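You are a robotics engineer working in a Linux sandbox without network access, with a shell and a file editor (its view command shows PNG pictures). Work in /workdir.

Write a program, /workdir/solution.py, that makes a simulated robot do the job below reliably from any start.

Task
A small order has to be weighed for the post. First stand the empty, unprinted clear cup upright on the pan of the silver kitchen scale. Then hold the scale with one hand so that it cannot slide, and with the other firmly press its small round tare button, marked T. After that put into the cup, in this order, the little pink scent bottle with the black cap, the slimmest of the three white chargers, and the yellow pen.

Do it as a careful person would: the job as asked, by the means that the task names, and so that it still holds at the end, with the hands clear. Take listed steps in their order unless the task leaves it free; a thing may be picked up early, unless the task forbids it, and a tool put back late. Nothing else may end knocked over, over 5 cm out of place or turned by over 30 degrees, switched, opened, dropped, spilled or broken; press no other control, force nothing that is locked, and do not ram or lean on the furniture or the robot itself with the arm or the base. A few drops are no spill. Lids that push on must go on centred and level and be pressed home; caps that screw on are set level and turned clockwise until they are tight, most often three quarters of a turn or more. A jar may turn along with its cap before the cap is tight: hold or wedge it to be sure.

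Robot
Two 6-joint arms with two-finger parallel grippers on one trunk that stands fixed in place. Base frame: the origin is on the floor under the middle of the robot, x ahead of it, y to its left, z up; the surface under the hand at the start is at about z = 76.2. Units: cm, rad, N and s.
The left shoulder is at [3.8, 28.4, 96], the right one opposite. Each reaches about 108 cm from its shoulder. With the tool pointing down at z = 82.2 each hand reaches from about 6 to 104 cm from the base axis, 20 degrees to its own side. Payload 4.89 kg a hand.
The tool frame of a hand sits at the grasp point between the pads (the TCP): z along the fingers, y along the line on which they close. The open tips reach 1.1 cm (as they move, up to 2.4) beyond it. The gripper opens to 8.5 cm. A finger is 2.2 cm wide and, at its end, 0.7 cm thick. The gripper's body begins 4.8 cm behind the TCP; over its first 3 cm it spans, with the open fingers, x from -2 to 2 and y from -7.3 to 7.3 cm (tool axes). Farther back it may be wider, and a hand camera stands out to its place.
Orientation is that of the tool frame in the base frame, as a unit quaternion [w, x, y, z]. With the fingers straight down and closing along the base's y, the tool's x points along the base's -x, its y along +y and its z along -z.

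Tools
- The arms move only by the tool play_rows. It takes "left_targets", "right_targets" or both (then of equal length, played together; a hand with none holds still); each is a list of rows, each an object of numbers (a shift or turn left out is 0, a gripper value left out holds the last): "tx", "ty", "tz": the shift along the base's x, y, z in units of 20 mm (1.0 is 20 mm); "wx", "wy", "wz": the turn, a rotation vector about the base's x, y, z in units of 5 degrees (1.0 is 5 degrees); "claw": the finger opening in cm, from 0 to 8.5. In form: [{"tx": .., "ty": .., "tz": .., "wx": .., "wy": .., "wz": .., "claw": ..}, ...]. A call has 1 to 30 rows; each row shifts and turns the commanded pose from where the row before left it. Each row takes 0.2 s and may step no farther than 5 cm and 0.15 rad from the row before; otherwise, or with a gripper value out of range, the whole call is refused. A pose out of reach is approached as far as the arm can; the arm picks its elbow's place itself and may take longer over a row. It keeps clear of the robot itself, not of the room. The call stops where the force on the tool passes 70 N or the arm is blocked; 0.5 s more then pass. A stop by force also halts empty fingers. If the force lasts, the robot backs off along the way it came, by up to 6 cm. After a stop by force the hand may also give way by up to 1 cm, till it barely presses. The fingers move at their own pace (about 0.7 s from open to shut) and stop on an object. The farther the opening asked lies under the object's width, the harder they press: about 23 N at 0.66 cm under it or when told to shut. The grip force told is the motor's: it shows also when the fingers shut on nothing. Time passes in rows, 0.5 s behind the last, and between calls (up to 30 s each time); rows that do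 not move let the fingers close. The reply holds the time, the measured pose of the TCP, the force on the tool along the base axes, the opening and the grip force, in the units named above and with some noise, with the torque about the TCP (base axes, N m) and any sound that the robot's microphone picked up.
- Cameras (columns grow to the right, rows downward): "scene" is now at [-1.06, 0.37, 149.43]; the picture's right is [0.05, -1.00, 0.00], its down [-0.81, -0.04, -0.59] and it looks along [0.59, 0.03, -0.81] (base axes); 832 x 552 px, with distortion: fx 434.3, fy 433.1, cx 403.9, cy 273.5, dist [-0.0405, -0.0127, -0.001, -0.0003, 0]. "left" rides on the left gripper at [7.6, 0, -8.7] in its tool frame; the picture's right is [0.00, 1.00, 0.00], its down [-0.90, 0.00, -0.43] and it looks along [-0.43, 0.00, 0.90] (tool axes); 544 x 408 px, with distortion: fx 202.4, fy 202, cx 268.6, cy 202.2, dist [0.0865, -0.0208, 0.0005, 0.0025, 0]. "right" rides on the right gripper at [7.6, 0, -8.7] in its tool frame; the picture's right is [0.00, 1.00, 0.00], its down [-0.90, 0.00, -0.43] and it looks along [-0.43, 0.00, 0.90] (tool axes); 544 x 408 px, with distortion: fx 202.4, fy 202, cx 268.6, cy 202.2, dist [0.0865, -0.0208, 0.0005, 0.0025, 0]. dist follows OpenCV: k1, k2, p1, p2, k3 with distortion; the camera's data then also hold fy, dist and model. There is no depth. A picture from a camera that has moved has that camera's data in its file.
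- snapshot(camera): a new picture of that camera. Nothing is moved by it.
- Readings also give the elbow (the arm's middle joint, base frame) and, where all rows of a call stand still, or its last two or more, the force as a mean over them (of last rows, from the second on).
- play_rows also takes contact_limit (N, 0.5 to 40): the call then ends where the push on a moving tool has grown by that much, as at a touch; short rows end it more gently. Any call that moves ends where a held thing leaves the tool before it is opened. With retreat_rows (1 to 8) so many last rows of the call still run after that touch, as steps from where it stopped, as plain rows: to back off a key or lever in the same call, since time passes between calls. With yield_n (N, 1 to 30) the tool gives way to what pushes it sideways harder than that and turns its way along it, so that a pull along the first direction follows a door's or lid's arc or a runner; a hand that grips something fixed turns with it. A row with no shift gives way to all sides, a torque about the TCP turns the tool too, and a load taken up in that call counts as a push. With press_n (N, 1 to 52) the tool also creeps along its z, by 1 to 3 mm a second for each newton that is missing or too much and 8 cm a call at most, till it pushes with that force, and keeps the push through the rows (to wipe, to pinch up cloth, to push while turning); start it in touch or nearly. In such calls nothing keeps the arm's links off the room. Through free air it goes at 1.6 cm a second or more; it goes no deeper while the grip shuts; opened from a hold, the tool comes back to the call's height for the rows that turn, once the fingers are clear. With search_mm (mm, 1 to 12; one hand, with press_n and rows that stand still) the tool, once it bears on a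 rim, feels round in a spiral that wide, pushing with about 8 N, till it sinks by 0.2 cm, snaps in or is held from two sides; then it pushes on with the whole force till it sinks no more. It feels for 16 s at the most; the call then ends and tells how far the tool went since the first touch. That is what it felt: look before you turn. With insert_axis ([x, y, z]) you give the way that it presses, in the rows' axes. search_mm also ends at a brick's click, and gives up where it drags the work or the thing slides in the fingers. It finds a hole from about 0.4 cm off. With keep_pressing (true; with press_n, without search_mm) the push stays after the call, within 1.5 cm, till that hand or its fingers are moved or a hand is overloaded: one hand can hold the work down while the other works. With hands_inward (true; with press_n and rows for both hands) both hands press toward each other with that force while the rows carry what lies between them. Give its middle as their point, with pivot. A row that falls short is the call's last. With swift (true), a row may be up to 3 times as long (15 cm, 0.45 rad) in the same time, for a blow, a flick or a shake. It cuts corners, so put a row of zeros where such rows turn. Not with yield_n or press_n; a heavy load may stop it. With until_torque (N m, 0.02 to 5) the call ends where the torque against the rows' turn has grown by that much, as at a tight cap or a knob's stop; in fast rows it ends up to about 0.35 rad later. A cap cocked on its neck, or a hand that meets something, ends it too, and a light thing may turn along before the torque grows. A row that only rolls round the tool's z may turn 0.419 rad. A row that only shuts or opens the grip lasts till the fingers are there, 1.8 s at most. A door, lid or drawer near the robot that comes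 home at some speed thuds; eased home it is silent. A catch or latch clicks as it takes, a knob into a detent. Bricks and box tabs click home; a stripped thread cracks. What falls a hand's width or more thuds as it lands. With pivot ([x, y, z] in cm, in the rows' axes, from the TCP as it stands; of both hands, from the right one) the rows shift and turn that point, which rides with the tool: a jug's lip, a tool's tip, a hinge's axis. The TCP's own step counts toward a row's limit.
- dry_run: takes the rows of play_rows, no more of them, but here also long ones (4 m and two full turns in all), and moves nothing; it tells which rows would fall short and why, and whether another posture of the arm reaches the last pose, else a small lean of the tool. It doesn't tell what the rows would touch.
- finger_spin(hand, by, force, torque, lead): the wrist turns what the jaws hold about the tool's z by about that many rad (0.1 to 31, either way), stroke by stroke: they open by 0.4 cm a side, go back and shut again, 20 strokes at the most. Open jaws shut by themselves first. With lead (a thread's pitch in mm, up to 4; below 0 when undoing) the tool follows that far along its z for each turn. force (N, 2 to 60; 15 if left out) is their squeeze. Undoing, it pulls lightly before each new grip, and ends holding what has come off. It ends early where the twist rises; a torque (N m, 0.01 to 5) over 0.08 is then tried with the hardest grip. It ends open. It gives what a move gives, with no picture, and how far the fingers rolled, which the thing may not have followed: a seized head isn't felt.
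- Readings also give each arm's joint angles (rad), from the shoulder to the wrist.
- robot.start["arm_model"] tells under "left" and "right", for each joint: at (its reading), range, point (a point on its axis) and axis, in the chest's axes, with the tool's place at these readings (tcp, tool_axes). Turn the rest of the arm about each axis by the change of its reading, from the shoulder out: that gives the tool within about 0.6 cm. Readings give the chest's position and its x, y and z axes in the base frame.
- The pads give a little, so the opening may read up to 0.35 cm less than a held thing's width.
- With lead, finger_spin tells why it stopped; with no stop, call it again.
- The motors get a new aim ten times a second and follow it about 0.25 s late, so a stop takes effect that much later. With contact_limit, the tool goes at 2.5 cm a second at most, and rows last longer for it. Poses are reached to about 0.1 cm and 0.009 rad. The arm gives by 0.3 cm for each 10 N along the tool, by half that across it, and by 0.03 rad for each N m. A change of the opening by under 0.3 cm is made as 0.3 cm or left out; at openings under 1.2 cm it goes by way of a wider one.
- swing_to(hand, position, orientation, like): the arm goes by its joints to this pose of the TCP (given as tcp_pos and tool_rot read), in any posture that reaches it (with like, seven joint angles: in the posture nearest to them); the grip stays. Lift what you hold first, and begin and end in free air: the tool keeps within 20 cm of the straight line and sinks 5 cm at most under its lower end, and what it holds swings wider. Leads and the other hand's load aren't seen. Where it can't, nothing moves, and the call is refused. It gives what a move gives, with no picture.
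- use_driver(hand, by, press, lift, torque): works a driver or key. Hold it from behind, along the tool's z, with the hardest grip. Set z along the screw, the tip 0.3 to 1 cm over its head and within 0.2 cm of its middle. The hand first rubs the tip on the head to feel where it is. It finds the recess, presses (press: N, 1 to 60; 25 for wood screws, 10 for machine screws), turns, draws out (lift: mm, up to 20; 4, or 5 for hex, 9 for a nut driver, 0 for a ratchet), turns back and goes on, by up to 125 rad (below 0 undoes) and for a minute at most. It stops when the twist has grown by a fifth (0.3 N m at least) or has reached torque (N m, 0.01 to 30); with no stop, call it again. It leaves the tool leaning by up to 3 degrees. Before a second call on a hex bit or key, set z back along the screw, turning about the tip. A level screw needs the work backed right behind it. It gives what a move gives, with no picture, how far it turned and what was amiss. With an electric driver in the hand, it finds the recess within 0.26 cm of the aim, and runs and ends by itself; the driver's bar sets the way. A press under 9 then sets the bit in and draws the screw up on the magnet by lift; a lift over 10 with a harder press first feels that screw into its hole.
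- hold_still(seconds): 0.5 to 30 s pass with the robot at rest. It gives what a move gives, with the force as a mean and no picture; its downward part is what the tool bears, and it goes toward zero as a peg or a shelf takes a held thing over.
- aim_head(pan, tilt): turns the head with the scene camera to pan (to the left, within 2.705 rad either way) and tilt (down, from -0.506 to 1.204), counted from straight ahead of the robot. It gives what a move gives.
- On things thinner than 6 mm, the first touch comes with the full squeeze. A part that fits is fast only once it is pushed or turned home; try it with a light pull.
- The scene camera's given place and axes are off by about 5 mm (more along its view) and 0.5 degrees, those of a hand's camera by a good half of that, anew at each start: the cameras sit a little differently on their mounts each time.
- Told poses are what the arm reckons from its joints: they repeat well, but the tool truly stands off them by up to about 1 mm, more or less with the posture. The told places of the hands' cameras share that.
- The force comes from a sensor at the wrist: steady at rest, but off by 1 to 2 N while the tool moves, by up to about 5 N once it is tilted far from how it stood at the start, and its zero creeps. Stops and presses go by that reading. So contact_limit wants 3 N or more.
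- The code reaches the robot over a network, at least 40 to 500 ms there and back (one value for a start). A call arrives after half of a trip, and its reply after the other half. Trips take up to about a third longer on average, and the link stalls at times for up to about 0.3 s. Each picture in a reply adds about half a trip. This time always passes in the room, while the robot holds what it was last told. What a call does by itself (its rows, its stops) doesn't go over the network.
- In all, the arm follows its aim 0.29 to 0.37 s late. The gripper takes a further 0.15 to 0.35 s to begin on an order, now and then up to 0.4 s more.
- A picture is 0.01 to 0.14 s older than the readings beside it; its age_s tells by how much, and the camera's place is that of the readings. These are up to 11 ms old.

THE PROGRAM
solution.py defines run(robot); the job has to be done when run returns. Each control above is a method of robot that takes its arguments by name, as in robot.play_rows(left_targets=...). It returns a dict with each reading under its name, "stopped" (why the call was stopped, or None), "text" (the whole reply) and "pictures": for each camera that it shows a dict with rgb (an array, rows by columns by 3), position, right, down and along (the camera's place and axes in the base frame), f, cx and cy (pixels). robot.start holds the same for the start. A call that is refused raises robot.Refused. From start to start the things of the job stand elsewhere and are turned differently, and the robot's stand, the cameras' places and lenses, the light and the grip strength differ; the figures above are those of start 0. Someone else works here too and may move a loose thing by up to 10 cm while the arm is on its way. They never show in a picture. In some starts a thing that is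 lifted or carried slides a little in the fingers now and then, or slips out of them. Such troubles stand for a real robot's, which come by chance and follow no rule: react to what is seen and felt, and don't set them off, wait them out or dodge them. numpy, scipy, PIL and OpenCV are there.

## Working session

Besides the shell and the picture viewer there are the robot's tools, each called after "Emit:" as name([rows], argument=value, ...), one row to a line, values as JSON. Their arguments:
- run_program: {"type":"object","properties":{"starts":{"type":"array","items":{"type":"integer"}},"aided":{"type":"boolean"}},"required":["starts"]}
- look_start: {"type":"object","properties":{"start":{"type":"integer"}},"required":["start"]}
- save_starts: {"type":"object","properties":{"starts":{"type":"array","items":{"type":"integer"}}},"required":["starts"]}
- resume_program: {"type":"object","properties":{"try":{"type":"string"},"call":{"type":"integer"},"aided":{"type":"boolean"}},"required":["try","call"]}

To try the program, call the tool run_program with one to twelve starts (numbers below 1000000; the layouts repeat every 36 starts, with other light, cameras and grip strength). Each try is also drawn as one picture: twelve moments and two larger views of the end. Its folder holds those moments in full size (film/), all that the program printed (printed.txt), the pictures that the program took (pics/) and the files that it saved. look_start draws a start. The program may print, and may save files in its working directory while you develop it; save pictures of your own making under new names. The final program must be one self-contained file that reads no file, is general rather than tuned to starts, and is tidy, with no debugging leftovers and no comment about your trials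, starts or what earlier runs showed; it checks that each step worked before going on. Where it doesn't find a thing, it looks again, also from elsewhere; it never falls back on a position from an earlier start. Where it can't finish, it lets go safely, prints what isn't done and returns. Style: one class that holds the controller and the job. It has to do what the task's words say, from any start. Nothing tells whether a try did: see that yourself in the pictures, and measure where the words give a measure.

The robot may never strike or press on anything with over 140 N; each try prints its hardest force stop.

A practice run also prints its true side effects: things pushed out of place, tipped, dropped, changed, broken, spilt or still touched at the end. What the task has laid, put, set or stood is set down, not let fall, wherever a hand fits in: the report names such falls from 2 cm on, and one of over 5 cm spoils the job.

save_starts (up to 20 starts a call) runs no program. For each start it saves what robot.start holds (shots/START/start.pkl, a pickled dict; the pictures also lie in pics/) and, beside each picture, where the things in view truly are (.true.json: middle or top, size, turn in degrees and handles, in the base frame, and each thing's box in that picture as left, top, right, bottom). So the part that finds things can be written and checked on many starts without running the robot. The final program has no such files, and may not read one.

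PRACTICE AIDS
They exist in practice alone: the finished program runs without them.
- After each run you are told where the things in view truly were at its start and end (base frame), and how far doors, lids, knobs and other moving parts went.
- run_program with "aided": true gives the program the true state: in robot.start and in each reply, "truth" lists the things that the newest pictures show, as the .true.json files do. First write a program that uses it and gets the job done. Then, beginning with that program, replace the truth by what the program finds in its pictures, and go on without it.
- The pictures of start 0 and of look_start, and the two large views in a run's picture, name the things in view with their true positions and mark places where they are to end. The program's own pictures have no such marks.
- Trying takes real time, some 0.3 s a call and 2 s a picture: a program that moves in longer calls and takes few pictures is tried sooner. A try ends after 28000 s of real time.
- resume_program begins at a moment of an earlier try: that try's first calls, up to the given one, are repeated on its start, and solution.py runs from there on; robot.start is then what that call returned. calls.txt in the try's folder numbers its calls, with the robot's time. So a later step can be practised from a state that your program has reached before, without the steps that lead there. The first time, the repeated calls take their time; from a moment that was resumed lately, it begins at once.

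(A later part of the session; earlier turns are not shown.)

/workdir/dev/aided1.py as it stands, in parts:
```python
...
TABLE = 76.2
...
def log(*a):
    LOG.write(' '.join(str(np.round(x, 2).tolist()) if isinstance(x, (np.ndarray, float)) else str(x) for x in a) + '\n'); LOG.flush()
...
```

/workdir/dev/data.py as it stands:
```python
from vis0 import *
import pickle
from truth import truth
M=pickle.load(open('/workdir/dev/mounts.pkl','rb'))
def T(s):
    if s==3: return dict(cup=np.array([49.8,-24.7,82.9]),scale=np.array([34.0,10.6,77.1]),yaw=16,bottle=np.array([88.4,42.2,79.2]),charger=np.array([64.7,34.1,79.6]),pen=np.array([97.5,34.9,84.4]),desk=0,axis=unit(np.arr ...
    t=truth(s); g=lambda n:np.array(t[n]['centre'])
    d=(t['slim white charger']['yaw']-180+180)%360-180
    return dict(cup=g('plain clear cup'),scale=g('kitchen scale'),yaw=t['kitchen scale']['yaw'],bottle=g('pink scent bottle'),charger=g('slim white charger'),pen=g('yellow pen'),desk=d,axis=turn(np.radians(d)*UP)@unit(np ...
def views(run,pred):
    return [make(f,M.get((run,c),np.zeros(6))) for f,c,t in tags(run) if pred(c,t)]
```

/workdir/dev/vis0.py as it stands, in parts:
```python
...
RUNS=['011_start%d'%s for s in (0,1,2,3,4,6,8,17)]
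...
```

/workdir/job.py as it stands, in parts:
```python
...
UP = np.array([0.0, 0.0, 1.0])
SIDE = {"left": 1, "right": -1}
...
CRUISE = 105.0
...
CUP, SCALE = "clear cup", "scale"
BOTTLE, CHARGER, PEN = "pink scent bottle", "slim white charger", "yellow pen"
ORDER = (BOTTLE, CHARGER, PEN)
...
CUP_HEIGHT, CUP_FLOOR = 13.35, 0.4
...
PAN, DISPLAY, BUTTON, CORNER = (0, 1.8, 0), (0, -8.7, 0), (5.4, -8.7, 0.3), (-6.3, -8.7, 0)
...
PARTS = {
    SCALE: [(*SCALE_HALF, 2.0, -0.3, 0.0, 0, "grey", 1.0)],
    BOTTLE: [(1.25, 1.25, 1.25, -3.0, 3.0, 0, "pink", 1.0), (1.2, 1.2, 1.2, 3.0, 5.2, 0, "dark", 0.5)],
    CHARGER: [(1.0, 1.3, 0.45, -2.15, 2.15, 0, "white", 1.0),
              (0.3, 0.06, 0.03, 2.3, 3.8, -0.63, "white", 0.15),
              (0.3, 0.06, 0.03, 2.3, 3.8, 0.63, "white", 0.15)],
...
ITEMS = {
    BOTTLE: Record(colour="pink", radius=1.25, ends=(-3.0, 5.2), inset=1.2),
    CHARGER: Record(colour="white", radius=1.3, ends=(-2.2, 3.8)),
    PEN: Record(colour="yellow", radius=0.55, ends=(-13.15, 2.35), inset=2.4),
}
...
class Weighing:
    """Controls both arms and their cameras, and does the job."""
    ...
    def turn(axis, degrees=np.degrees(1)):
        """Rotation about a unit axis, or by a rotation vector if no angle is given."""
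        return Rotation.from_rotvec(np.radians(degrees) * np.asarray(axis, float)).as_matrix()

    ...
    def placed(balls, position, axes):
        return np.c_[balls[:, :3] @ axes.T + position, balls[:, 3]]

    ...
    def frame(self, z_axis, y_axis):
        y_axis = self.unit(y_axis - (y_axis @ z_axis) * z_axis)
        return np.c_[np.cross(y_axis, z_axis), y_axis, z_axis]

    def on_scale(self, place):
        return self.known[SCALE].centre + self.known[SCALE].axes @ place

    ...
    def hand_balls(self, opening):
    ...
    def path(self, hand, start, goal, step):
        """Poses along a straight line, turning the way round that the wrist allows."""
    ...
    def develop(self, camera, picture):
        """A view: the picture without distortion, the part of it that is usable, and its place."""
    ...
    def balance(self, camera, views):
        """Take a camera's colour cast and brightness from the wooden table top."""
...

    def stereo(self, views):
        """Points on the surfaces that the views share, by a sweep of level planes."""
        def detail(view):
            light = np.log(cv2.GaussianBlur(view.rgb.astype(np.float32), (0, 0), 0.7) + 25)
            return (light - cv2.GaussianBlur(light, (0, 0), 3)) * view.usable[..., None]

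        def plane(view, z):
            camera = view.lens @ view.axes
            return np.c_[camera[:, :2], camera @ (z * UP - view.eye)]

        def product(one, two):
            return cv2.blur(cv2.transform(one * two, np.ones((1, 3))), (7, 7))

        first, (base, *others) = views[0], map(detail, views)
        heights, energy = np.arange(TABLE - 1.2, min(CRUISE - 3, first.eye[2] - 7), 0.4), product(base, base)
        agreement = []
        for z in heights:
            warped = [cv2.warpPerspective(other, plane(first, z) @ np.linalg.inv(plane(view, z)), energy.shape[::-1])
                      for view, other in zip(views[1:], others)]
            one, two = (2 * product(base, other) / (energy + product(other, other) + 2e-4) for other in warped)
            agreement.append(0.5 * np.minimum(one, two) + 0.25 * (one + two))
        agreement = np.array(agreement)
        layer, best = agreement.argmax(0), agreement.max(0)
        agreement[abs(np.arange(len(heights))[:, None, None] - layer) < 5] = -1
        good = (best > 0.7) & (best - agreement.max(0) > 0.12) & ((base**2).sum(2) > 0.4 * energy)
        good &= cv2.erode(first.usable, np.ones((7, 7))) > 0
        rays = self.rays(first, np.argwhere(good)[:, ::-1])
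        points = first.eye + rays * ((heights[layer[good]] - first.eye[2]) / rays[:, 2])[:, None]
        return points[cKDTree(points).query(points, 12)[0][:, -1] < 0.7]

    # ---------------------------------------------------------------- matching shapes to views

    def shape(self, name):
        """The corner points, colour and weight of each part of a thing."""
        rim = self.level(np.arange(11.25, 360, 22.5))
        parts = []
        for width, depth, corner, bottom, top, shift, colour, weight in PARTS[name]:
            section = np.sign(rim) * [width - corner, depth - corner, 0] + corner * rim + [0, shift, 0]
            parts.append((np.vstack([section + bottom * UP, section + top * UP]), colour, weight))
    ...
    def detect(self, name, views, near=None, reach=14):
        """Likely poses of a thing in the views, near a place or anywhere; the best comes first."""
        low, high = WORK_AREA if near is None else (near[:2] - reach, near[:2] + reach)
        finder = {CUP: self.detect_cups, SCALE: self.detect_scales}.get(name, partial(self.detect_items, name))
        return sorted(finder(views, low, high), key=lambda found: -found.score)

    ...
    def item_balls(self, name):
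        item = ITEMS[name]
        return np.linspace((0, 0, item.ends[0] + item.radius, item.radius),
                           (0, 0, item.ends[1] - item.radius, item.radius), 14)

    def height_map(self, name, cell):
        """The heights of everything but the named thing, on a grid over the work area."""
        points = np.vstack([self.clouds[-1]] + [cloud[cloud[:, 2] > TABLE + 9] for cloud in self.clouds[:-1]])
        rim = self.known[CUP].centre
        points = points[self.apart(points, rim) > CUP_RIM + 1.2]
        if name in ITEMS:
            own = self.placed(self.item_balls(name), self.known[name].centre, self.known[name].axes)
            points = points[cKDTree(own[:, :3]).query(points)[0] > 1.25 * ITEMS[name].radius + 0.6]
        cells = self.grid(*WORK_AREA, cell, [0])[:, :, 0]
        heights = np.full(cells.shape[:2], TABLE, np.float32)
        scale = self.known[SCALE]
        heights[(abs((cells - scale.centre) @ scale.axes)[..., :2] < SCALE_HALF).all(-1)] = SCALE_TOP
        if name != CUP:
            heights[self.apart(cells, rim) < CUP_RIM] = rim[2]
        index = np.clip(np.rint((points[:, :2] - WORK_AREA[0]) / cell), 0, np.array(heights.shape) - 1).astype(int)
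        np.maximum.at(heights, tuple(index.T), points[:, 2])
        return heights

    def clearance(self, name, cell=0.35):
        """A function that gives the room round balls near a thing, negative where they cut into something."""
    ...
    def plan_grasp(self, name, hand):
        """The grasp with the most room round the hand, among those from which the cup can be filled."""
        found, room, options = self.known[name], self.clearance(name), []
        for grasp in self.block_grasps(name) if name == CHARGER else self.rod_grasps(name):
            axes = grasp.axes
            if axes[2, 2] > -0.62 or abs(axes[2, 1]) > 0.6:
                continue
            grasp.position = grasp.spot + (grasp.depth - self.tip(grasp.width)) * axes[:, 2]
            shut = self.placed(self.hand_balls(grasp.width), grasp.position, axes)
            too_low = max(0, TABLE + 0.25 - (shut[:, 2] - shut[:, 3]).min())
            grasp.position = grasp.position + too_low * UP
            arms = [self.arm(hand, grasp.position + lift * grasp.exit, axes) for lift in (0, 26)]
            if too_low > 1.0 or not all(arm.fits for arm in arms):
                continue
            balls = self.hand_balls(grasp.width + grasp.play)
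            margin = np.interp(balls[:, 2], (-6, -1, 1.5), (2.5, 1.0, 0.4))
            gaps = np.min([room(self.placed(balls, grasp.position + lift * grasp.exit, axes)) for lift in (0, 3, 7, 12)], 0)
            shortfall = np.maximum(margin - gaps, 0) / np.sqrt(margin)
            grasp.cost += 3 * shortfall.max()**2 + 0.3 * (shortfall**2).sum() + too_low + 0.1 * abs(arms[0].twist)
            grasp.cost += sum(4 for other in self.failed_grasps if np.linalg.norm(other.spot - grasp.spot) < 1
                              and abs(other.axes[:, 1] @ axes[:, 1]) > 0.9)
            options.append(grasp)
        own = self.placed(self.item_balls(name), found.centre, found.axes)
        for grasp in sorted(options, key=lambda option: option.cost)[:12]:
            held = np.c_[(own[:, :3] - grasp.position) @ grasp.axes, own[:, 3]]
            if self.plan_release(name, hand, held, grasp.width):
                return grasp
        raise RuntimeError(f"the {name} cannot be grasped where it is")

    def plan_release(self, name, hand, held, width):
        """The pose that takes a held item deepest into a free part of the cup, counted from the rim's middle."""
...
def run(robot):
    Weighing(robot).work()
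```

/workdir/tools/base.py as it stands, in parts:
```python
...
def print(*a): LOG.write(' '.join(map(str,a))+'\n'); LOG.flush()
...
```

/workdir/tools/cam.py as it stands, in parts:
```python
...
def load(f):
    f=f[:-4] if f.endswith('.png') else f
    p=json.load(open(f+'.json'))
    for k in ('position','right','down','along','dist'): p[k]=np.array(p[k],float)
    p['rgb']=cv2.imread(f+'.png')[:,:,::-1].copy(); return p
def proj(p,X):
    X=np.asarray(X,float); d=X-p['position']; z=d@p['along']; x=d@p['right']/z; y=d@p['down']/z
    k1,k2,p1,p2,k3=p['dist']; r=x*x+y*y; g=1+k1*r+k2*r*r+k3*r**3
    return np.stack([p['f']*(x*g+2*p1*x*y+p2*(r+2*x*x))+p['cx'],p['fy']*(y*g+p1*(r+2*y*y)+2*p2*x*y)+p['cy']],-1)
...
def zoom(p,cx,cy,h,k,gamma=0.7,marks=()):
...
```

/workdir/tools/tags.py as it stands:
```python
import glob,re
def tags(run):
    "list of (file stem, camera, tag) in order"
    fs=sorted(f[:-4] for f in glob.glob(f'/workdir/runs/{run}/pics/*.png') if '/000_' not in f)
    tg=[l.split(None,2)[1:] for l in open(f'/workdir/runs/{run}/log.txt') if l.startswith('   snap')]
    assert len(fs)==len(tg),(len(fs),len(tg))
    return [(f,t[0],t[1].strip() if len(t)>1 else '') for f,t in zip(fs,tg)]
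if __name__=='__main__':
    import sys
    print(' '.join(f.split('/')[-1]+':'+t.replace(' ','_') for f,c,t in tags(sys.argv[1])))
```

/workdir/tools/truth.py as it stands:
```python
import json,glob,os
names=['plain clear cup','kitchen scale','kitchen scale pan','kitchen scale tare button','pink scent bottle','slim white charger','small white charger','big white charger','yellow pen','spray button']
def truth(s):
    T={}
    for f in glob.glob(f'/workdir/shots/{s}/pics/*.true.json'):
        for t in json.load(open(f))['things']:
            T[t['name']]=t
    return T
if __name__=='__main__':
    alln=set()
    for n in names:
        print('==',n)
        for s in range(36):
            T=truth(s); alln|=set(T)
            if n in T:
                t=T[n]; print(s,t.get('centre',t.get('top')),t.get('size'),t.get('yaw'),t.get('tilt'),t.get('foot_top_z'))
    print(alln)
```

```bash
cd /workdir; cat > dev/off.py <<'E'
import sys; sys.path[:0]=['/workdir','/workdir/tools','/workdir/dev']
import pickle, time, json, glob, re
import numpy as np, cv2
import job
from job import *
import cam
from tags import tags
from data import T, RUNS
np.set_printoptions(precision=2, suppress=True, linewidth=200)
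class Fake:
    class Refused(Exception): pass
    def __init__(s, start): s.start=pickle.load(open(f'/workdir/shots/{start%36}/start.pkl','rb'))
def view(J,f,w=8.5):
    c=f.split('_')[-1]
    J.state=dict(J.state,left_opening=w,right_opening=w); v=J.develop(c,cam.load(f)); v.file=f
    if c=='scene': J.balance('scene',[v])
    return v
def old(run):
    s=int(run.split('start')[1]); J=Weighing(Fake(s)); M=pickle.load(open('/workdir/dev/mounts.pkl','rb'))
    J.tags=tags(run)
    for h in SIDE:
        J.mount[h]=M[run,h]; V=[view(J,f) for f,c,t in J.tags if c==h and t=='survey']; J.balance(h,V); J.album+=V
    J.scene=[view(J,f) for f,c,t in J.tags if c=='scene' and t=='survey'][0]
    J.get=lambda tag,w=8.5:[view(J,f,w) for f,c,t in J.tags if t.startswith(tag)]
    t=J.t=T(s)
    J.known[SCALE]=Record(centre=np.r_[t['scale'][:2],78],axes=J.turn(UP,t['yaw']))
    J.known[CUP]=Record(centre=J.on_scale(PAN)+CUP_HEIGHT*UP,axes=np.eye(3))
    return J
def want(t,name):
    lv=Weighing.level
    return {BOTTLE:(t['bottle'],UP),PEN:(t['pen']+5.4*t['axis'],t['axis']),CHARGER:(t['charger']+.8*lv(t['desk']),-lv(t['desk']))}[name]
def describe(J,g):
    z=g.axes[:,2]; y=g.axes[:,1]
    return 'pos %s z %s y %s w %.1f+%.1f cost %.2f'%(g.position,z,y,g.width,g.play,g.cost)
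E
cat > /tmp/a.py <<'E'
import sys; sys.path.insert(0,'/workdir/dev')
from off import *
from multiprocessing import Pool
def one(run):
    cv2.setNumThreads(1)
    J=old(run); out=[]
    for name in ORDER:
        t0=time.time(); V=J.get(name)[:3]; c0,ax=want(J.t,name)
        F=J.detect(name,V,c0); t1=time.time()
        s=' | '.join('%.2f %s %d'%(f.score,f.centre-c0,np.degrees(np.arccos(f.axes[:,2]@ax))) for f in F)
        J.known[name]=F[0]; J.clouds.append(J.stereo(V)); t2=time.time()
        try:
            g=J.plan_grasp(name,'left'); t3=time.time()
            own=J.placed(J.item_balls(name),F[0].centre,F[0].axes); held=np.c_[(own[:, :3] - g.position) @ g.axes, own[:, 3]]
            r=J.plan_release(name,'left',held,g.width); J.spots_in_cup.append(r.spot)
            out.append(f'{run[9:]} {name[-6:]} {s}\n    {describe(J,g)}\n    rel off {r.offset} z {r.axes[:,2]} spot {r.spot[:2]} fall {r.fall:.1f} entry {r.entry:.1f} t {t1-t0:.1f} {t2-t1:.1f} {t3-t2:.1f}')
        except RuntimeError as e: out.append(f'{run[9:]} {name} {s} {e}')
    return '\n'.join(out)
with Pool(8) as p: print('\n'.join(p.map(one,RUNS)))
E
nproc; OMP_NUM_THREADS=1 python /tmp/a.py
```

```text
2
0 bottle 0.84 [ 0.22 -0.08  0.02] 1 | 0.84 [ 0.23 -0.08  0.02] 1 | 0.84 [ 0.19 -0.07  0.08] 1
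    pos [83.01 37.92 84.53] z [ 0.31 -0.49 -0.81] y [0.86 0.51 0.02] w 2.5+1.9 cost 0.47
    rel off [ 0.6  -1.03 -1.71] z [ 0.25 -0.43 -0.87] spot [ 0.75 -1.3 ] fall 2.9 entry 10.1 t 8.9 3.8 2.1
0 harger 0.77 [ 0.08  0.07 -0.03] 62 | 0.63 [-1.5  -9.41  2.05] 83 | 0.61 [ 7.33 -3.43  2.41] 149
    pos [60.58 29.17 81.27] z [ 0.  0. -1.] y [0.02 1.   0.  ] w 2.6+1.0 cost 14.12
    rel off [-0.57  0.98 -1.8 ] z [-0. -0. -1.] spot [-0.75  1.3 ] fall 5.9 entry 7.0 t 10.3 3.2 2.0
0 ow pen 0.79 [-0.    0.08  0.02] 1 | 0.79 [-0.02  0.08  0.04] 1 | 0.79 [ 0.05  0.1  -0.06] 2
    pos [92.18 28.09 90.72] z [ 0.56  0.52 -0.64] y [-0.5   0.83  0.24] w 1.1+1.9 cost 0.76
    rel off [-1.04 -1.83  1.25] z [ 0.45 -0.45 -0.77] spot [-1.82 -1.05] fall 0.0 entry 12.9 t 7.4 3.4 0.9
1 bottle 0.84 [ 0.2  -0.07 -0.3 ] 1 | 0.84 [ 0.19 -0.06 -0.29] 1 | 0.84 [ 0.09 -0.01 -0.12] 1
    pos [83.05 37.87 84.23] z [ 0.31 -0.48 -0.82] y [0.86 0.52 0.02] w 2.5+1.9 cost 0.47
    rel off [ 1.03 -0.6  -1.71] z [ 0.43 -0.25 -0.87] spot [ 1.3  -0.75] fall 2.9 entry 10.1 t 8.2 4.1 2.0
1 harger 0.81 [-0.15  0.    0.3 ] 4 | 0.81 [-0.02 -0.02 -0.07] 8 | 0.63 [-1.6  -9.44  1.91] 81
    pos [59.55 29.44 81.1 ] z [-0.   -0.26 -0.97] y [-1.  0.  0.] w 6.0+1.8 cost 5.31
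    rel off [-1.3   0.75  1.9 ] z [-0. -0. -1.] spot [-1.3   0.75] fall 12.1 entry 0.8 t 9.7 3.2 1.9
1 ow pen 0.76 [-0.12  0.01  0.02] 2 | 0.64 [ 0.02  0.49 -2.2 ] 31 | 0.60 [ 0.66 -0.18  0.81] 34
    pos [92.09 27.98 90.72] z [ 0.55  0.54 -0.64] y [-0.51  0.82  0.26] w 1.1+1.9 cost 13.04
    rel off [1.83 1.04 1.25] z [ 0.45 -0.45 -0.77] spot [1.05 1.82] fall 0.0 entry 12.9 t 6.9 3.5 1.7
2 bottle 0.85 [ 0.37 -0.14 -0.34] 1 | 0.85 [ 0.44 -0.16 -0.47] 1 | 0.85 [ 0.52 -0.2  -0.64] 1
    pos [83.34 32.85 84.19] z [ 0.23 -0.52 -0.82] y [0.92 0.38 0.02] w 2.5+1.9 cost 0.48
    rel off [ 0.6  -1.03 -1.71] z [ 0.25 -0.43 -0.87] spot [ 0.75 -1.3 ] fall 2.9 entry 10.1 t 7.1 4.8 2.2
2 harger 0.83 [ 0.09 -0.1  -0.07] 2 | 0.59 [ 7.25 -3.62  2.31] 149 | 0.58 [-1.58 -9.36  1.41] 101
    pos [59.79 24.01 80.86] z [ 0.  0. -1.] y [ 1.   -0.01  0.  ] w 6.0+1.8 cost 10.97
    rel off [-0.75  1.3   1.9 ] z [-0. -0. -1.] spot [-0.75  1.3 ] fall 12.2 entry 0.8 t 9.2 3.6 2.2
2 ow pen 0.78 [-0.1  -0.14  0.03] 2 | 0.78 [-0.08 -0.14  0.04] 2 | 0.78 [-0.09 -0.14  0.05] 2
    pos [91.97 23.11 90.8 ] z [ 0.63  0.38 -0.68] y [-0.29  0.92  0.25] w 1.1+1.9 cost 1.13
    rel off [-1.04 -1.83  1.25] z [ 0.45 -0.45 -0.77] spot [-1.82 -1.05] fall 0.0 entry 12.9 t 6.7 3.5 1.8
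3 bottle 0.86 [ 0.2  -0.27 -0.26] 1 | 0.86 [ 0.21 -0.27 -0.31] 1 | 0.86 [ 0.21 -0.28 -0.3 ] 1
    pos [88.01 42.71 84.25] z [ 0.3  -0.49 -0.81] y [0.87 0.5  0.02] w 2.5+1.9 cost 0.48
    rel off [ 1.03 -0.6  -1.71] z [ 0.43 -0.25 -0.87] spot [ 1.3  -0.75] fall 2.9 entry 10.1 t 7.5 4.5 2.1
3 harger 0.86 [ 0.06 -0.21 -0.29] 4 | 0.58 [-1.42 -9.75  1.02] 69 | 0.53 [ 5.18 -2.58  5.33] 147
    pos [64.77 34.23 80.63] z [-0.   -0.26 -0.97] y [-1.    0.01  0.  ] w 6.0+1.8 cost 4.95
    rel off [-1.3   0.75  1.9 ] z [-0. -0. -1.] spot [-1.3   0.75] fall 12.1 entry 0.8 t 9.1 3.5 2.1
3 ow pen 0.78 [ 0.12 -0.12 -0.37] 2 | 0.78 [ 0.11 -0.12 -0.38] 1 | 0.78 [ 0.06 -0.14 -0.34] 1
    pos [97.15 33.33 90.45] z [ 0.65  0.26 -0.72] y [-0.14  0.97  0.22] w 1.1+1.9 cost 6.62
    rel off [ 0.01 -2.1   1.25] z [ 0.62 -0.17 -0.77] spot [-1.05 -1.82] fall 0.0 entry 12.9 t 7.5 3.4 1.6
4 bottle 0.82 [ 0.28 -0.22 -0.24] 1 | 0.82 [ 0.27 -0.21 -0.19] 1 | 0.82 [ 0.28 -0.22 -0.21] 1
    pos [88.17 32.74 84.28] z [ 0.27 -0.51 -0.82] y [0.9  0.44 0.02] w 2.5+1.9 cost 0.47
    rel off [ 0.6  -1.03 -1.71] z [ 0.25 -0.43 -0.87] spot [ 0.75 -1.3 ] fall 2.9 entry 10.1 t 9.0 3.7 2.0
4 harger 0.84 [-0.01 -0.09  0.13] 2 | 0.84 [ 0.14 -0.09 -0.28] 12 | 0.54 [ 5.13 -2.37  5.79] 151
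    pos [64.69 24.35 80.94] z [-0.   -0.26 -0.97] y [-1.    0.01  0.  ] w 6.0+1.8 cost 5.17
    rel off [-0.75  1.3   1.9 ] z [-0. -0. -1.] spot [-0.75  1.3 ] fall 12.2 entry 0.8 t 10.5 3.3 1.9
4 ow pen 0.80 [-0.02 -0.02 -0.04] 0 | 0.80 [ 0.05  0.   -0.12] 1 | 0.80 [ 0.07  0.01 -0.14] 0
    pos [97.21 24.76 90.68] z [ 0.53 -0.53 -0.66] y [-0.73 -0.68 -0.05] w 1.1+1.9 cost 17.68
    rel off [-1.68  0.11  0.53] z [-0.62 -0.17 -0.77] spot [1.82 1.05] fall 0.0 entry 12.9 t 7.2 3.5 0.9
6 bottle 0.86 [ 0.25 -0.09 -0.3 ] 0 | 0.86 [ 0.21 -0.06 -0.23] 1 | 0.86 [ 0.26 -0.08 -0.29] 1
    pos [83.21 37.9  84.22] z [ 0.25 -0.51 -0.82] y [0.91 0.41 0.01] w 2.5+1.9 cost 0.48
    rel off [ 0.6  -1.03 -1.71] z [ 0.25 -0.43 -0.87] spot [ 0.75 -1.3 ] fall 2.9 entry 10.1 t 8.3 4.2 2.0
6 harger 0.85 [ 0.2  -0.02 -0.53] 11 | 0.85 [-0.01 -0.03  0.  ] 4 | 0.63 [-1.45 -9.64  1.47] 80
    pos [59.92 29.42 80.48] z [-0.   -0.26 -0.97] y [-1.    0.01 -0.  ] w 6.0+1.0 cost 7.64
    rel off [-0.75  1.3   1.9 ] z [-0. -0. -1.] spot [-0.75  1.3 ] fall 11.9 entry 1.0 t 9.7 3.4 2.2
6 ow pen 0.38 [ 4.36  1.15 -1.13] 45 | 0.38 [ 4.57  1.23 -1.3 ] 45 | 0.35 [ 13.94   5.91 -12.11] 140
    pos [97.31 29.94 90.17] z [ 0.12  0.06 -0.99] y [ 0.42 -0.91  0.  ] w 1.1+1.9 cost 6.73
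    rel off [2.   0.87 1.56] z [ 0.35 -0.35 -0.87] spot [1.82 1.05] fall 0.0 entry 12.9 t 7.4 3.5 1.2
8 bottle 0.85 [ 0.04 -0.    0.09] 1 | 0.85 [ 0.09 -0.03  0.01] 1 | 0.85 [0.04 0.   0.08] 1
    pos [82.93 37.99 84.61] z [ 0.27 -0.51 -0.82] y [0.9  0.44 0.02] w 2.5+1.9 cost 0.48
    rel off [ 1.03 -0.6  -1.71] z [ 0.43 -0.25 -0.87] spot [ 1.3  -0.75] fall 2.9 entry 10.1 t 8.4 4.0 2.0
8 harger 0.86 [-0.07 -0.02  0.1 ] 4 | 0.85 [ 0.11 -0.01 -0.34] 11 | 0.64 [-1.46 -9.58  1.54] 80
    pos [59.64 29.42 80.9 ] z [-0.   -0.26 -0.97] y [-1.    0.01  0.  ] w 6.0+1.8 cost 6.69
    rel off [-1.3   0.75  1.9 ] z [-0. -0. -1.] spot [-1.3   0.75] fall 12.1 entry 0.8 t 10.3 3.3 1.9
8 ow pen 0.79 [-0.03  0.05 -0.1 ] 2 | 0.79 [-0.02  0.05 -0.11] 2 | 0.63 [ 0.55  0.74 -3.25] 42
    pos [92.19 28.01 90.6 ] z [ 0.54  0.55 -0.64] y [-0.52  0.81  0.26] w 1.1+1.9 cost 12.11
    rel off [1.83 1.04 1.25] z [ 0.45 -0.45 -0.77] spot [1.05 1.82] fall 0.0 entry 12.9 t 7.2 3.8 1.1
17 bottle 0.87 [ 0.09 -0.03 -0.09] 1 | 0.87 [ 0.03 -0.05  0.01] 1 | 0.87 [ 0.13 -0.03 -0.15] 1
    pos [81.4  42.96 84.44] z [ 0.56 -0.12 -0.82] y [0.24 0.97 0.02] w 2.5+1.9 cost 0.38
    rel off [ 1.03 -0.6  -1.71] z [ 0.43 -0.25 -0.87] spot [ 1.3  -0.75] fall 2.9 entry 10.1 t 8.3 4.0 2.2
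17 harger 0.77 [ 0.09 -0.1  -0.05] 61 | 0.64 [ 5.61 -7.91  1.97] 82 | 0.61 [7.77 2.53 2.17] 150
    pos [71.44 20.56 81.19] z [ 0.19  0.18 -0.97] y [ 0.7  -0.72 -0.  ] w 2.6+1.0 cost 14.76
    rel off [-0.76  1.36 -1.18] z [ 0.07 -0.25 -0.97] spot [-0.75  1.3 ] fall 6.6 entry 6.3 t 9.9 3.1 2.2
17 ow pen 0.25 [-0.2  -0.22  0.1 ] 3 | 0.19 [  7.5    8.7  -12.41] 108 | 0.14 [ 2.56  8.85 -8.9 ] 45
    pos [94.04 44.7  90.76] z [ 0.43 -0.65 -0.62] y [ 0.79  0.6  -0.08] w 1.1+1.9 cost 2.92
    rel off [ 1.68 -0.11  0.53] z [ 0.62  0.17 -0.77] spot [-1.82 -1.05] fall 0.0 entry 12.9 t 5.8 3.6 1.7
```

```bash
cd /workdir; cat >> dev/off.py <<'E'
def drawmap(J,name,g=None,h=12,k=7):
    cell=.35; H=J.height_map(name,cell); c=J.known[name].centre
    i,j=((c[:2]-h-WORK_AREA[0])/cell).astype(int); n=int(2*h/cell); o=WORK_AREA[0]+np.array([i,j])*cell
    M=np.full((n,n),TABLE); B=H[i:i+n,j:j+n]; M[:B.shape[0],:B.shape[1]]=B
    im=cv2.applyColorMap(np.clip((M-c[2]+8)/20*255,0,255).astype(np.uint8),cv2.COLORMAP_TURBO); im[M<=TABLE+.01]=0
    im=cv2.resize(im[::-1,::-1],None,fx=k,fy=k,interpolation=cv2.INTER_NEAREST)
    px=lambda p:(int((n-.5-(p[1]-o[1])/cell)*k),int((n-.5-(p[0]-o[0])/cell)*k))
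    for b in J.placed(J.item_balls(name),c,J.known[name].axes): cv2.circle(im,px(b),int(b[3]/cell*k),(160,160,160),1)
    if g:
        room=J.clearance(name); B=J.placed(J.hand_balls(g.width+g.play),g.position,g.axes)
        for b,r in zip(B,room(B)):
            if b[3]<3: cv2.circle(im,px(b),int(b[3]/cell*k),(255,255,255) if r>.3 else (255,0,255),1)
        cv2.putText(im,'%.2f'%g.cost,(5,20),0,.6,(255,255,255),2)
    return im
E
cat > /tmp/a.py <<'E'
import sys; sys.path.insert(0,'/workdir/dev')
from off import *
from multiprocessing import Pool
def one(run):
    cv2.setNumThreads(1)
    J=old(run); out=[]
    for name in ORDER:
        V=J.get(name)[:3]; c0,ax=want(J.t,name)
        J.known[name]=J.fit(name,V,c0,J.frame(ax,np.cross(ax,[0.01,0,1])) ,(.2,0)); J.clouds.append(J.stereo(V))
        out.append(drawmap(J,name,J.plan_grasp(name,'left'),k=5))
    return np.vstack(out)
with Pool(2) as p: cv2.imwrite('/workdir/view/a.png',np.hstack(p.map(one,RUNS[:5])))
E
OMP_NUM_THREADS=1 python /tmp/a.py
```

```text
(no output)
```

View /workdir/view/a.png

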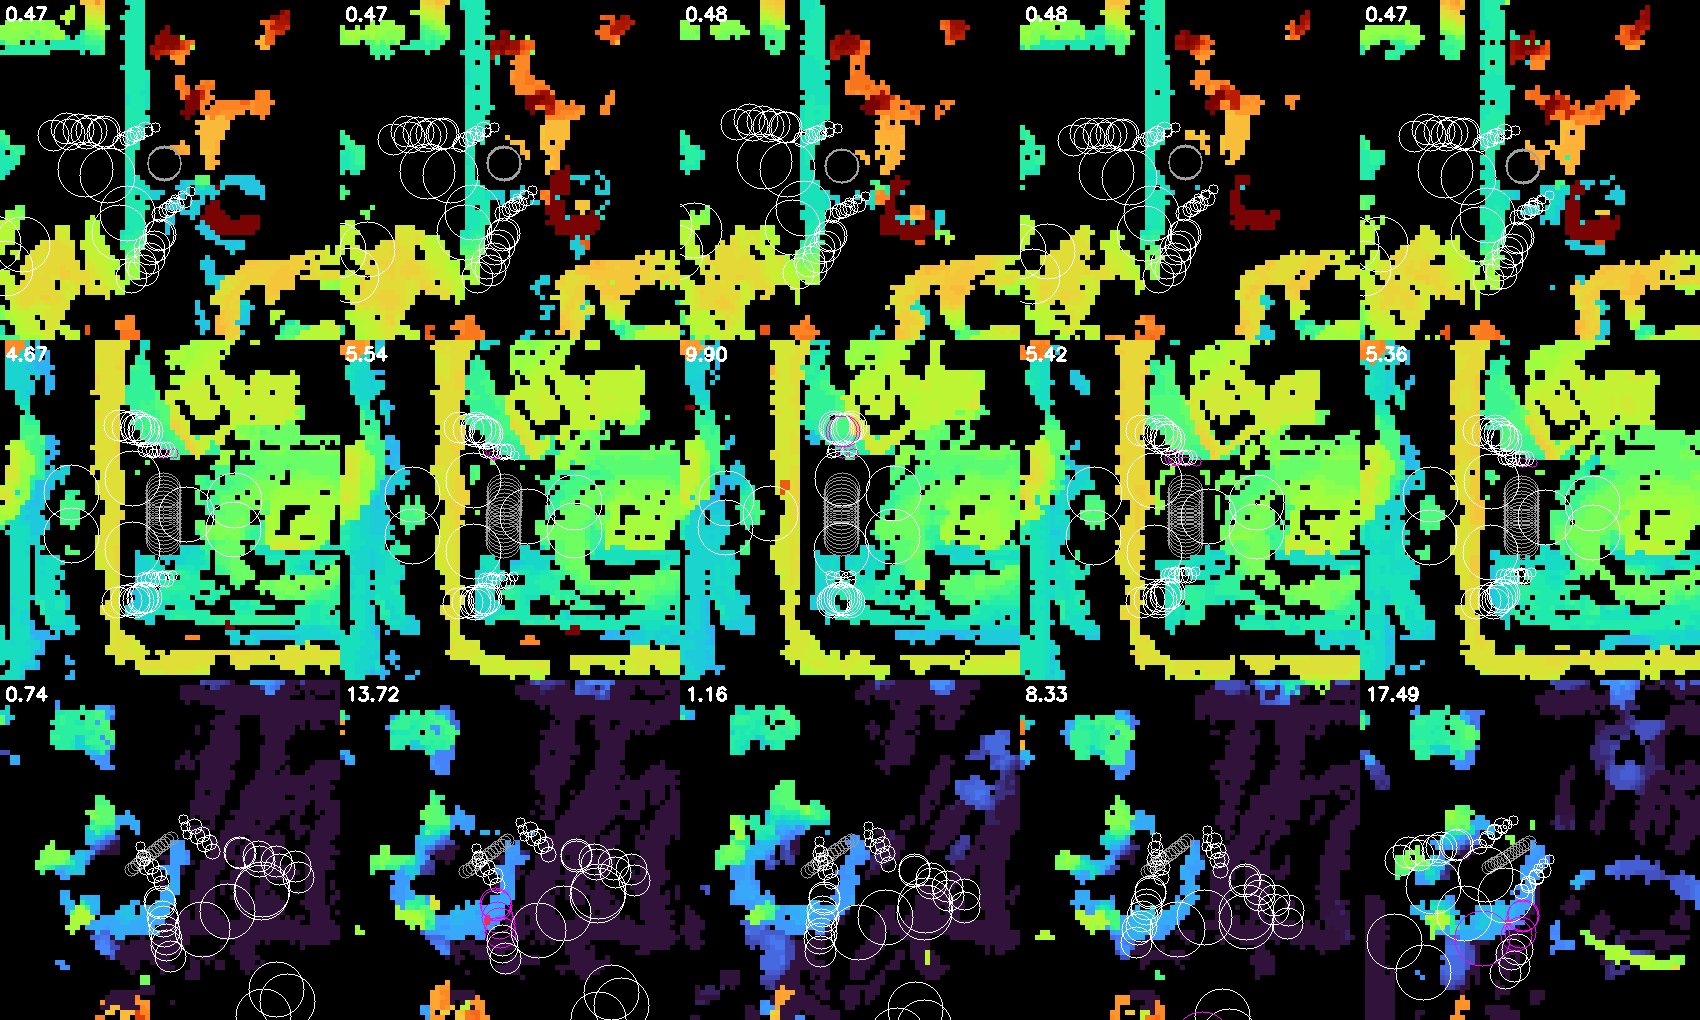

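```bash
cd /workdir; python - <<'E'
s=open('job.py').read()
a=s.index('    def stereo(self, views):'); b=s.index('    # ---------------------------------------------------------------- matching shapes')
s=s[:a]+'''    def sweep(self, views):
        """Points on the surfaces that the first view shares with the other two, by a sweep of level planes."""
        def detail(view):
            light = np.log(cv2.GaussianBlur(view.rgb.astype(np.float32), (0, 0), 0.7) + 25)
            return (light - cv2.GaussianBlur(light, (0, 0), 3)) * view.usable[..., None]

        def plane(view, z):
            camera = view.lens @ view.axes
            return np.c_[camera[:, :2], camera @ (z * UP - view.eye)]

        def product(one, two):
            return cv2.blur(cv2.transform(one * two, np.ones((1, 3))), (7, 7))

        first, (base, *others) = views[0], map(detail, views)
        heights, energy = np.arange(TABLE - 1.2, min(CRUISE - 3, first.eye[2] - 7), 0.4), product(base, base)
        agreement = []
        for z in heights:
            warped = [cv2.warpPerspective(other, plane(first, z) @ np.linalg.inv(plane(view, z)), energy.shape[::-1])
                      for view, other in zip(views[1:], others)]
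            one, two = (2 * product(base, other) / (energy + product(other, other) + 2e-4) for other in warped)
            agreement.append(0.5 * np.minimum(one, two) + 0.25 * (one + two))
        agreement = np.array(agreement)
        layer, best = agreement.argmax(0), agreement.max(0)
        agreement[abs(np.arange(len(heights))[:, None, None] - layer) < 5] = -1
        good = (best > 0.7) & (best - agreement.max(0) > 0.12) & ((base**2).sum(2) > 0.4 * energy)
        good &= cv2.erode(first.usable, np.ones((7, 7))) > 0
        rays = self.rays(first, np.argwhere(good)[:, ::-1])
        return first.eye + rays * ((heights[layer[good]] - first.eye[2]) / rays[:, 2])[:, None]

    def stereo(self, views):
        """The surface points on which the sweeps from all three views agree."""
        clouds = [self.sweep(views[i:] + views[:i]) for i in range(3)]
        points = np.vstack(clouds)
        for cloud in clouds:
            points = points[cKDTree(cloud).query(points, 5, distance_upper_bound=0.6)[0][:, -1] < 0.6]
        return points

'''+s[b:]
s=s.replace('''            own = self.placed(self.item_balls(name), self.known[name].centre, self.known[name].axes)
            points = points[cKDTree(own[:, :3]).query(points)[0] > 1.25 * ITEMS[name].radius + 0.6]
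''','''            ends, found = ITEMS[name].ends, self.known[name]
            local = (points - found.centre) @ found.axes - np.mean(ends) * UP
            points = points[(abs(local) - [*PARTS[name][0][:2], np.ptp(ends) / 2]).max(1) > 0.7]
''')
s=s.replace("margin = np.interp(balls[:, 2], (-6, -1, 1.5), (2.5, 1.0, 0.4))","margin = np.interp(balls[:, 2], (-6, -1, 1.5), (2.5, 0.7, 0.25))")
s=s.replace("shortfall = np.maximum(margin - gaps, 0) / np.sqrt(margin)","shortfall = np.maximum(margin - gaps, 0) / np.sqrt(margin + 0.5)")
open('job.py','w').write(s)
E
sed -i 's/RUNS\[:5\]/[RUNS[i] for i in (1,2,3,4,6)]/' /tmp/a.py; time OMP_NUM_THREADS=1 python /tmp/a.py
```

```text
real	0m33.571s
user	0m51.405s
sys	0m3.867s
```

View /workdir/view/a.png

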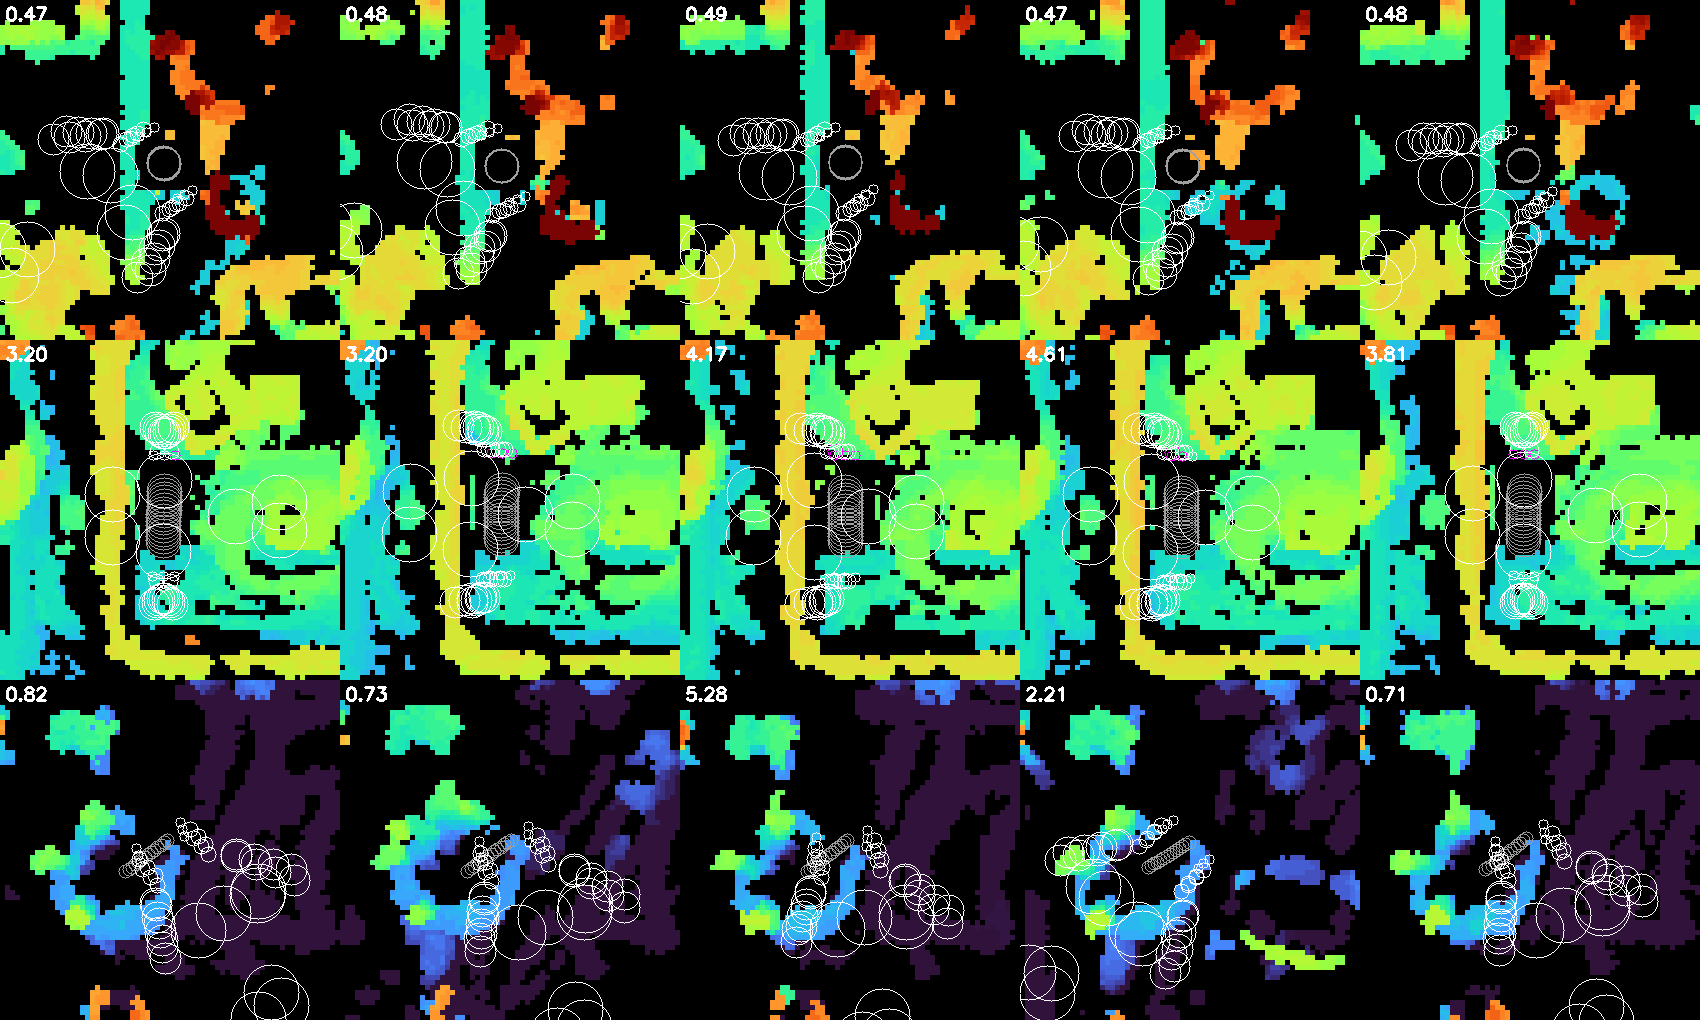

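```bash
cd /workdir; cat > /tmp/b.py <<'E'
import sys; sys.path.insert(0,'/workdir/dev')
from off import *
J=old('011_start8'); V=J.get(CHARGER)[:3]; P=J.stereo(V)
H=J.get('hover near')[1]; A=J.get('at')[1]
ims=[cam.zoom(cam.load(v.file),*cam.proj(cam.load(v.file),[60,29,80]),50,5,1.0) for v in (V[2],H,A)]
cv2.imwrite('/workdir/view/a.png',np.hstack(ims))
print('x\\y',np.arange(26.5,32.1,.5))
for x in np.arange(65,54,-.5):
    print(x,' '.join('%5.1f'%(np.percentile(P[m,2],90)) if (m:=(abs(P[:,0]-x)<.25)&(abs(P[:,1]-y)<.25)).any() else '    .' for y in np.arange(26.5,32.1,.5)))
E
python /tmp/b.py
```

```text
x\y [26.5 27.  27.5 28.  28.5 29.  29.5 30.  30.5 31.  31.5 32. ]
65.0  79.4  83.0  83.4  79.8  79.4  79.4  79.8  79.8  79.8     .     .  84.3
64.5  83.0  83.0  79.8  79.8  79.4  79.4  79.4  79.4     .     .     .  84.6
64.0  83.0  83.0  79.8  79.4  79.4  79.4     .     .     .     .     .  84.6
63.5     .  79.4  79.4  79.4     .     .     .     .     .     .     .  84.2
63.0     .     .  80.2  80.6  80.6  80.6  80.6  80.6  80.8  79.4  79.4  84.2
62.5  80.6  80.6  80.2  80.6  80.6  80.6  80.6  80.6  80.6  80.6  79.8  84.2
62.0  81.0  80.6  80.2  80.2  80.6  80.6  80.6  80.6  80.6  80.6     .  84.2
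61.5  80.2     .  80.2  80.2  80.6  80.6  80.6  80.6  80.6  81.0     .  84.2
61.0  80.2     .  80.2  80.2  80.6  80.6  80.6  80.6  80.6  80.7     .  84.2
60.5  80.2     .  80.2  80.2  80.6  80.6  80.6  80.6  80.6  81.0     .  84.2
60.0  80.1  80.2  80.2  80.2  80.3  80.6  80.6  80.6  80.2  80.2     .  84.2
59.5  80.2  79.8  80.2  80.2  80.2  80.6  80.6  80.6  80.2  80.2     .  84.2
59.0  80.6  79.8  80.2  80.2  80.2  80.2  80.2  80.2  80.2  80.2     .  84.2
58.5  80.6  79.2  79.8  79.8  80.6  80.6  80.6  80.2  79.8  80.2     .  84.2
58.0  79.4     .  79.0  79.4  79.8  79.4  79.2  79.8  79.8  79.4     .  84.2
57.5  77.8  77.4  77.8  79.8  79.8  79.8     .     .     .  77.4     .  84.2
57.0  77.8  77.8  77.8  79.3  79.8  78.2  78.2  77.8  78.2  77.4     .  83.8
56.5  77.8  77.8  77.8  77.8  77.7  77.8  78.2  77.8  77.8  77.4     .  84.2
56.0  78.2  78.2  78.2  76.9  77.4  77.8  77.8  77.8  77.8  77.5     .  83.8
55.5  79.4  78.6  78.6  78.6  78.6  78.6  77.8  77.8  77.8  77.4     .  83.7
55.0  79.4  79.0  78.6  78.6  79.0  79.0  78.2  77.8  77.8  77.4     .  83.8
54.5  79.0  79.0  78.6  78.6  79.0  79.0  79.0  77.8  77.8  77.4  77.0     .
```

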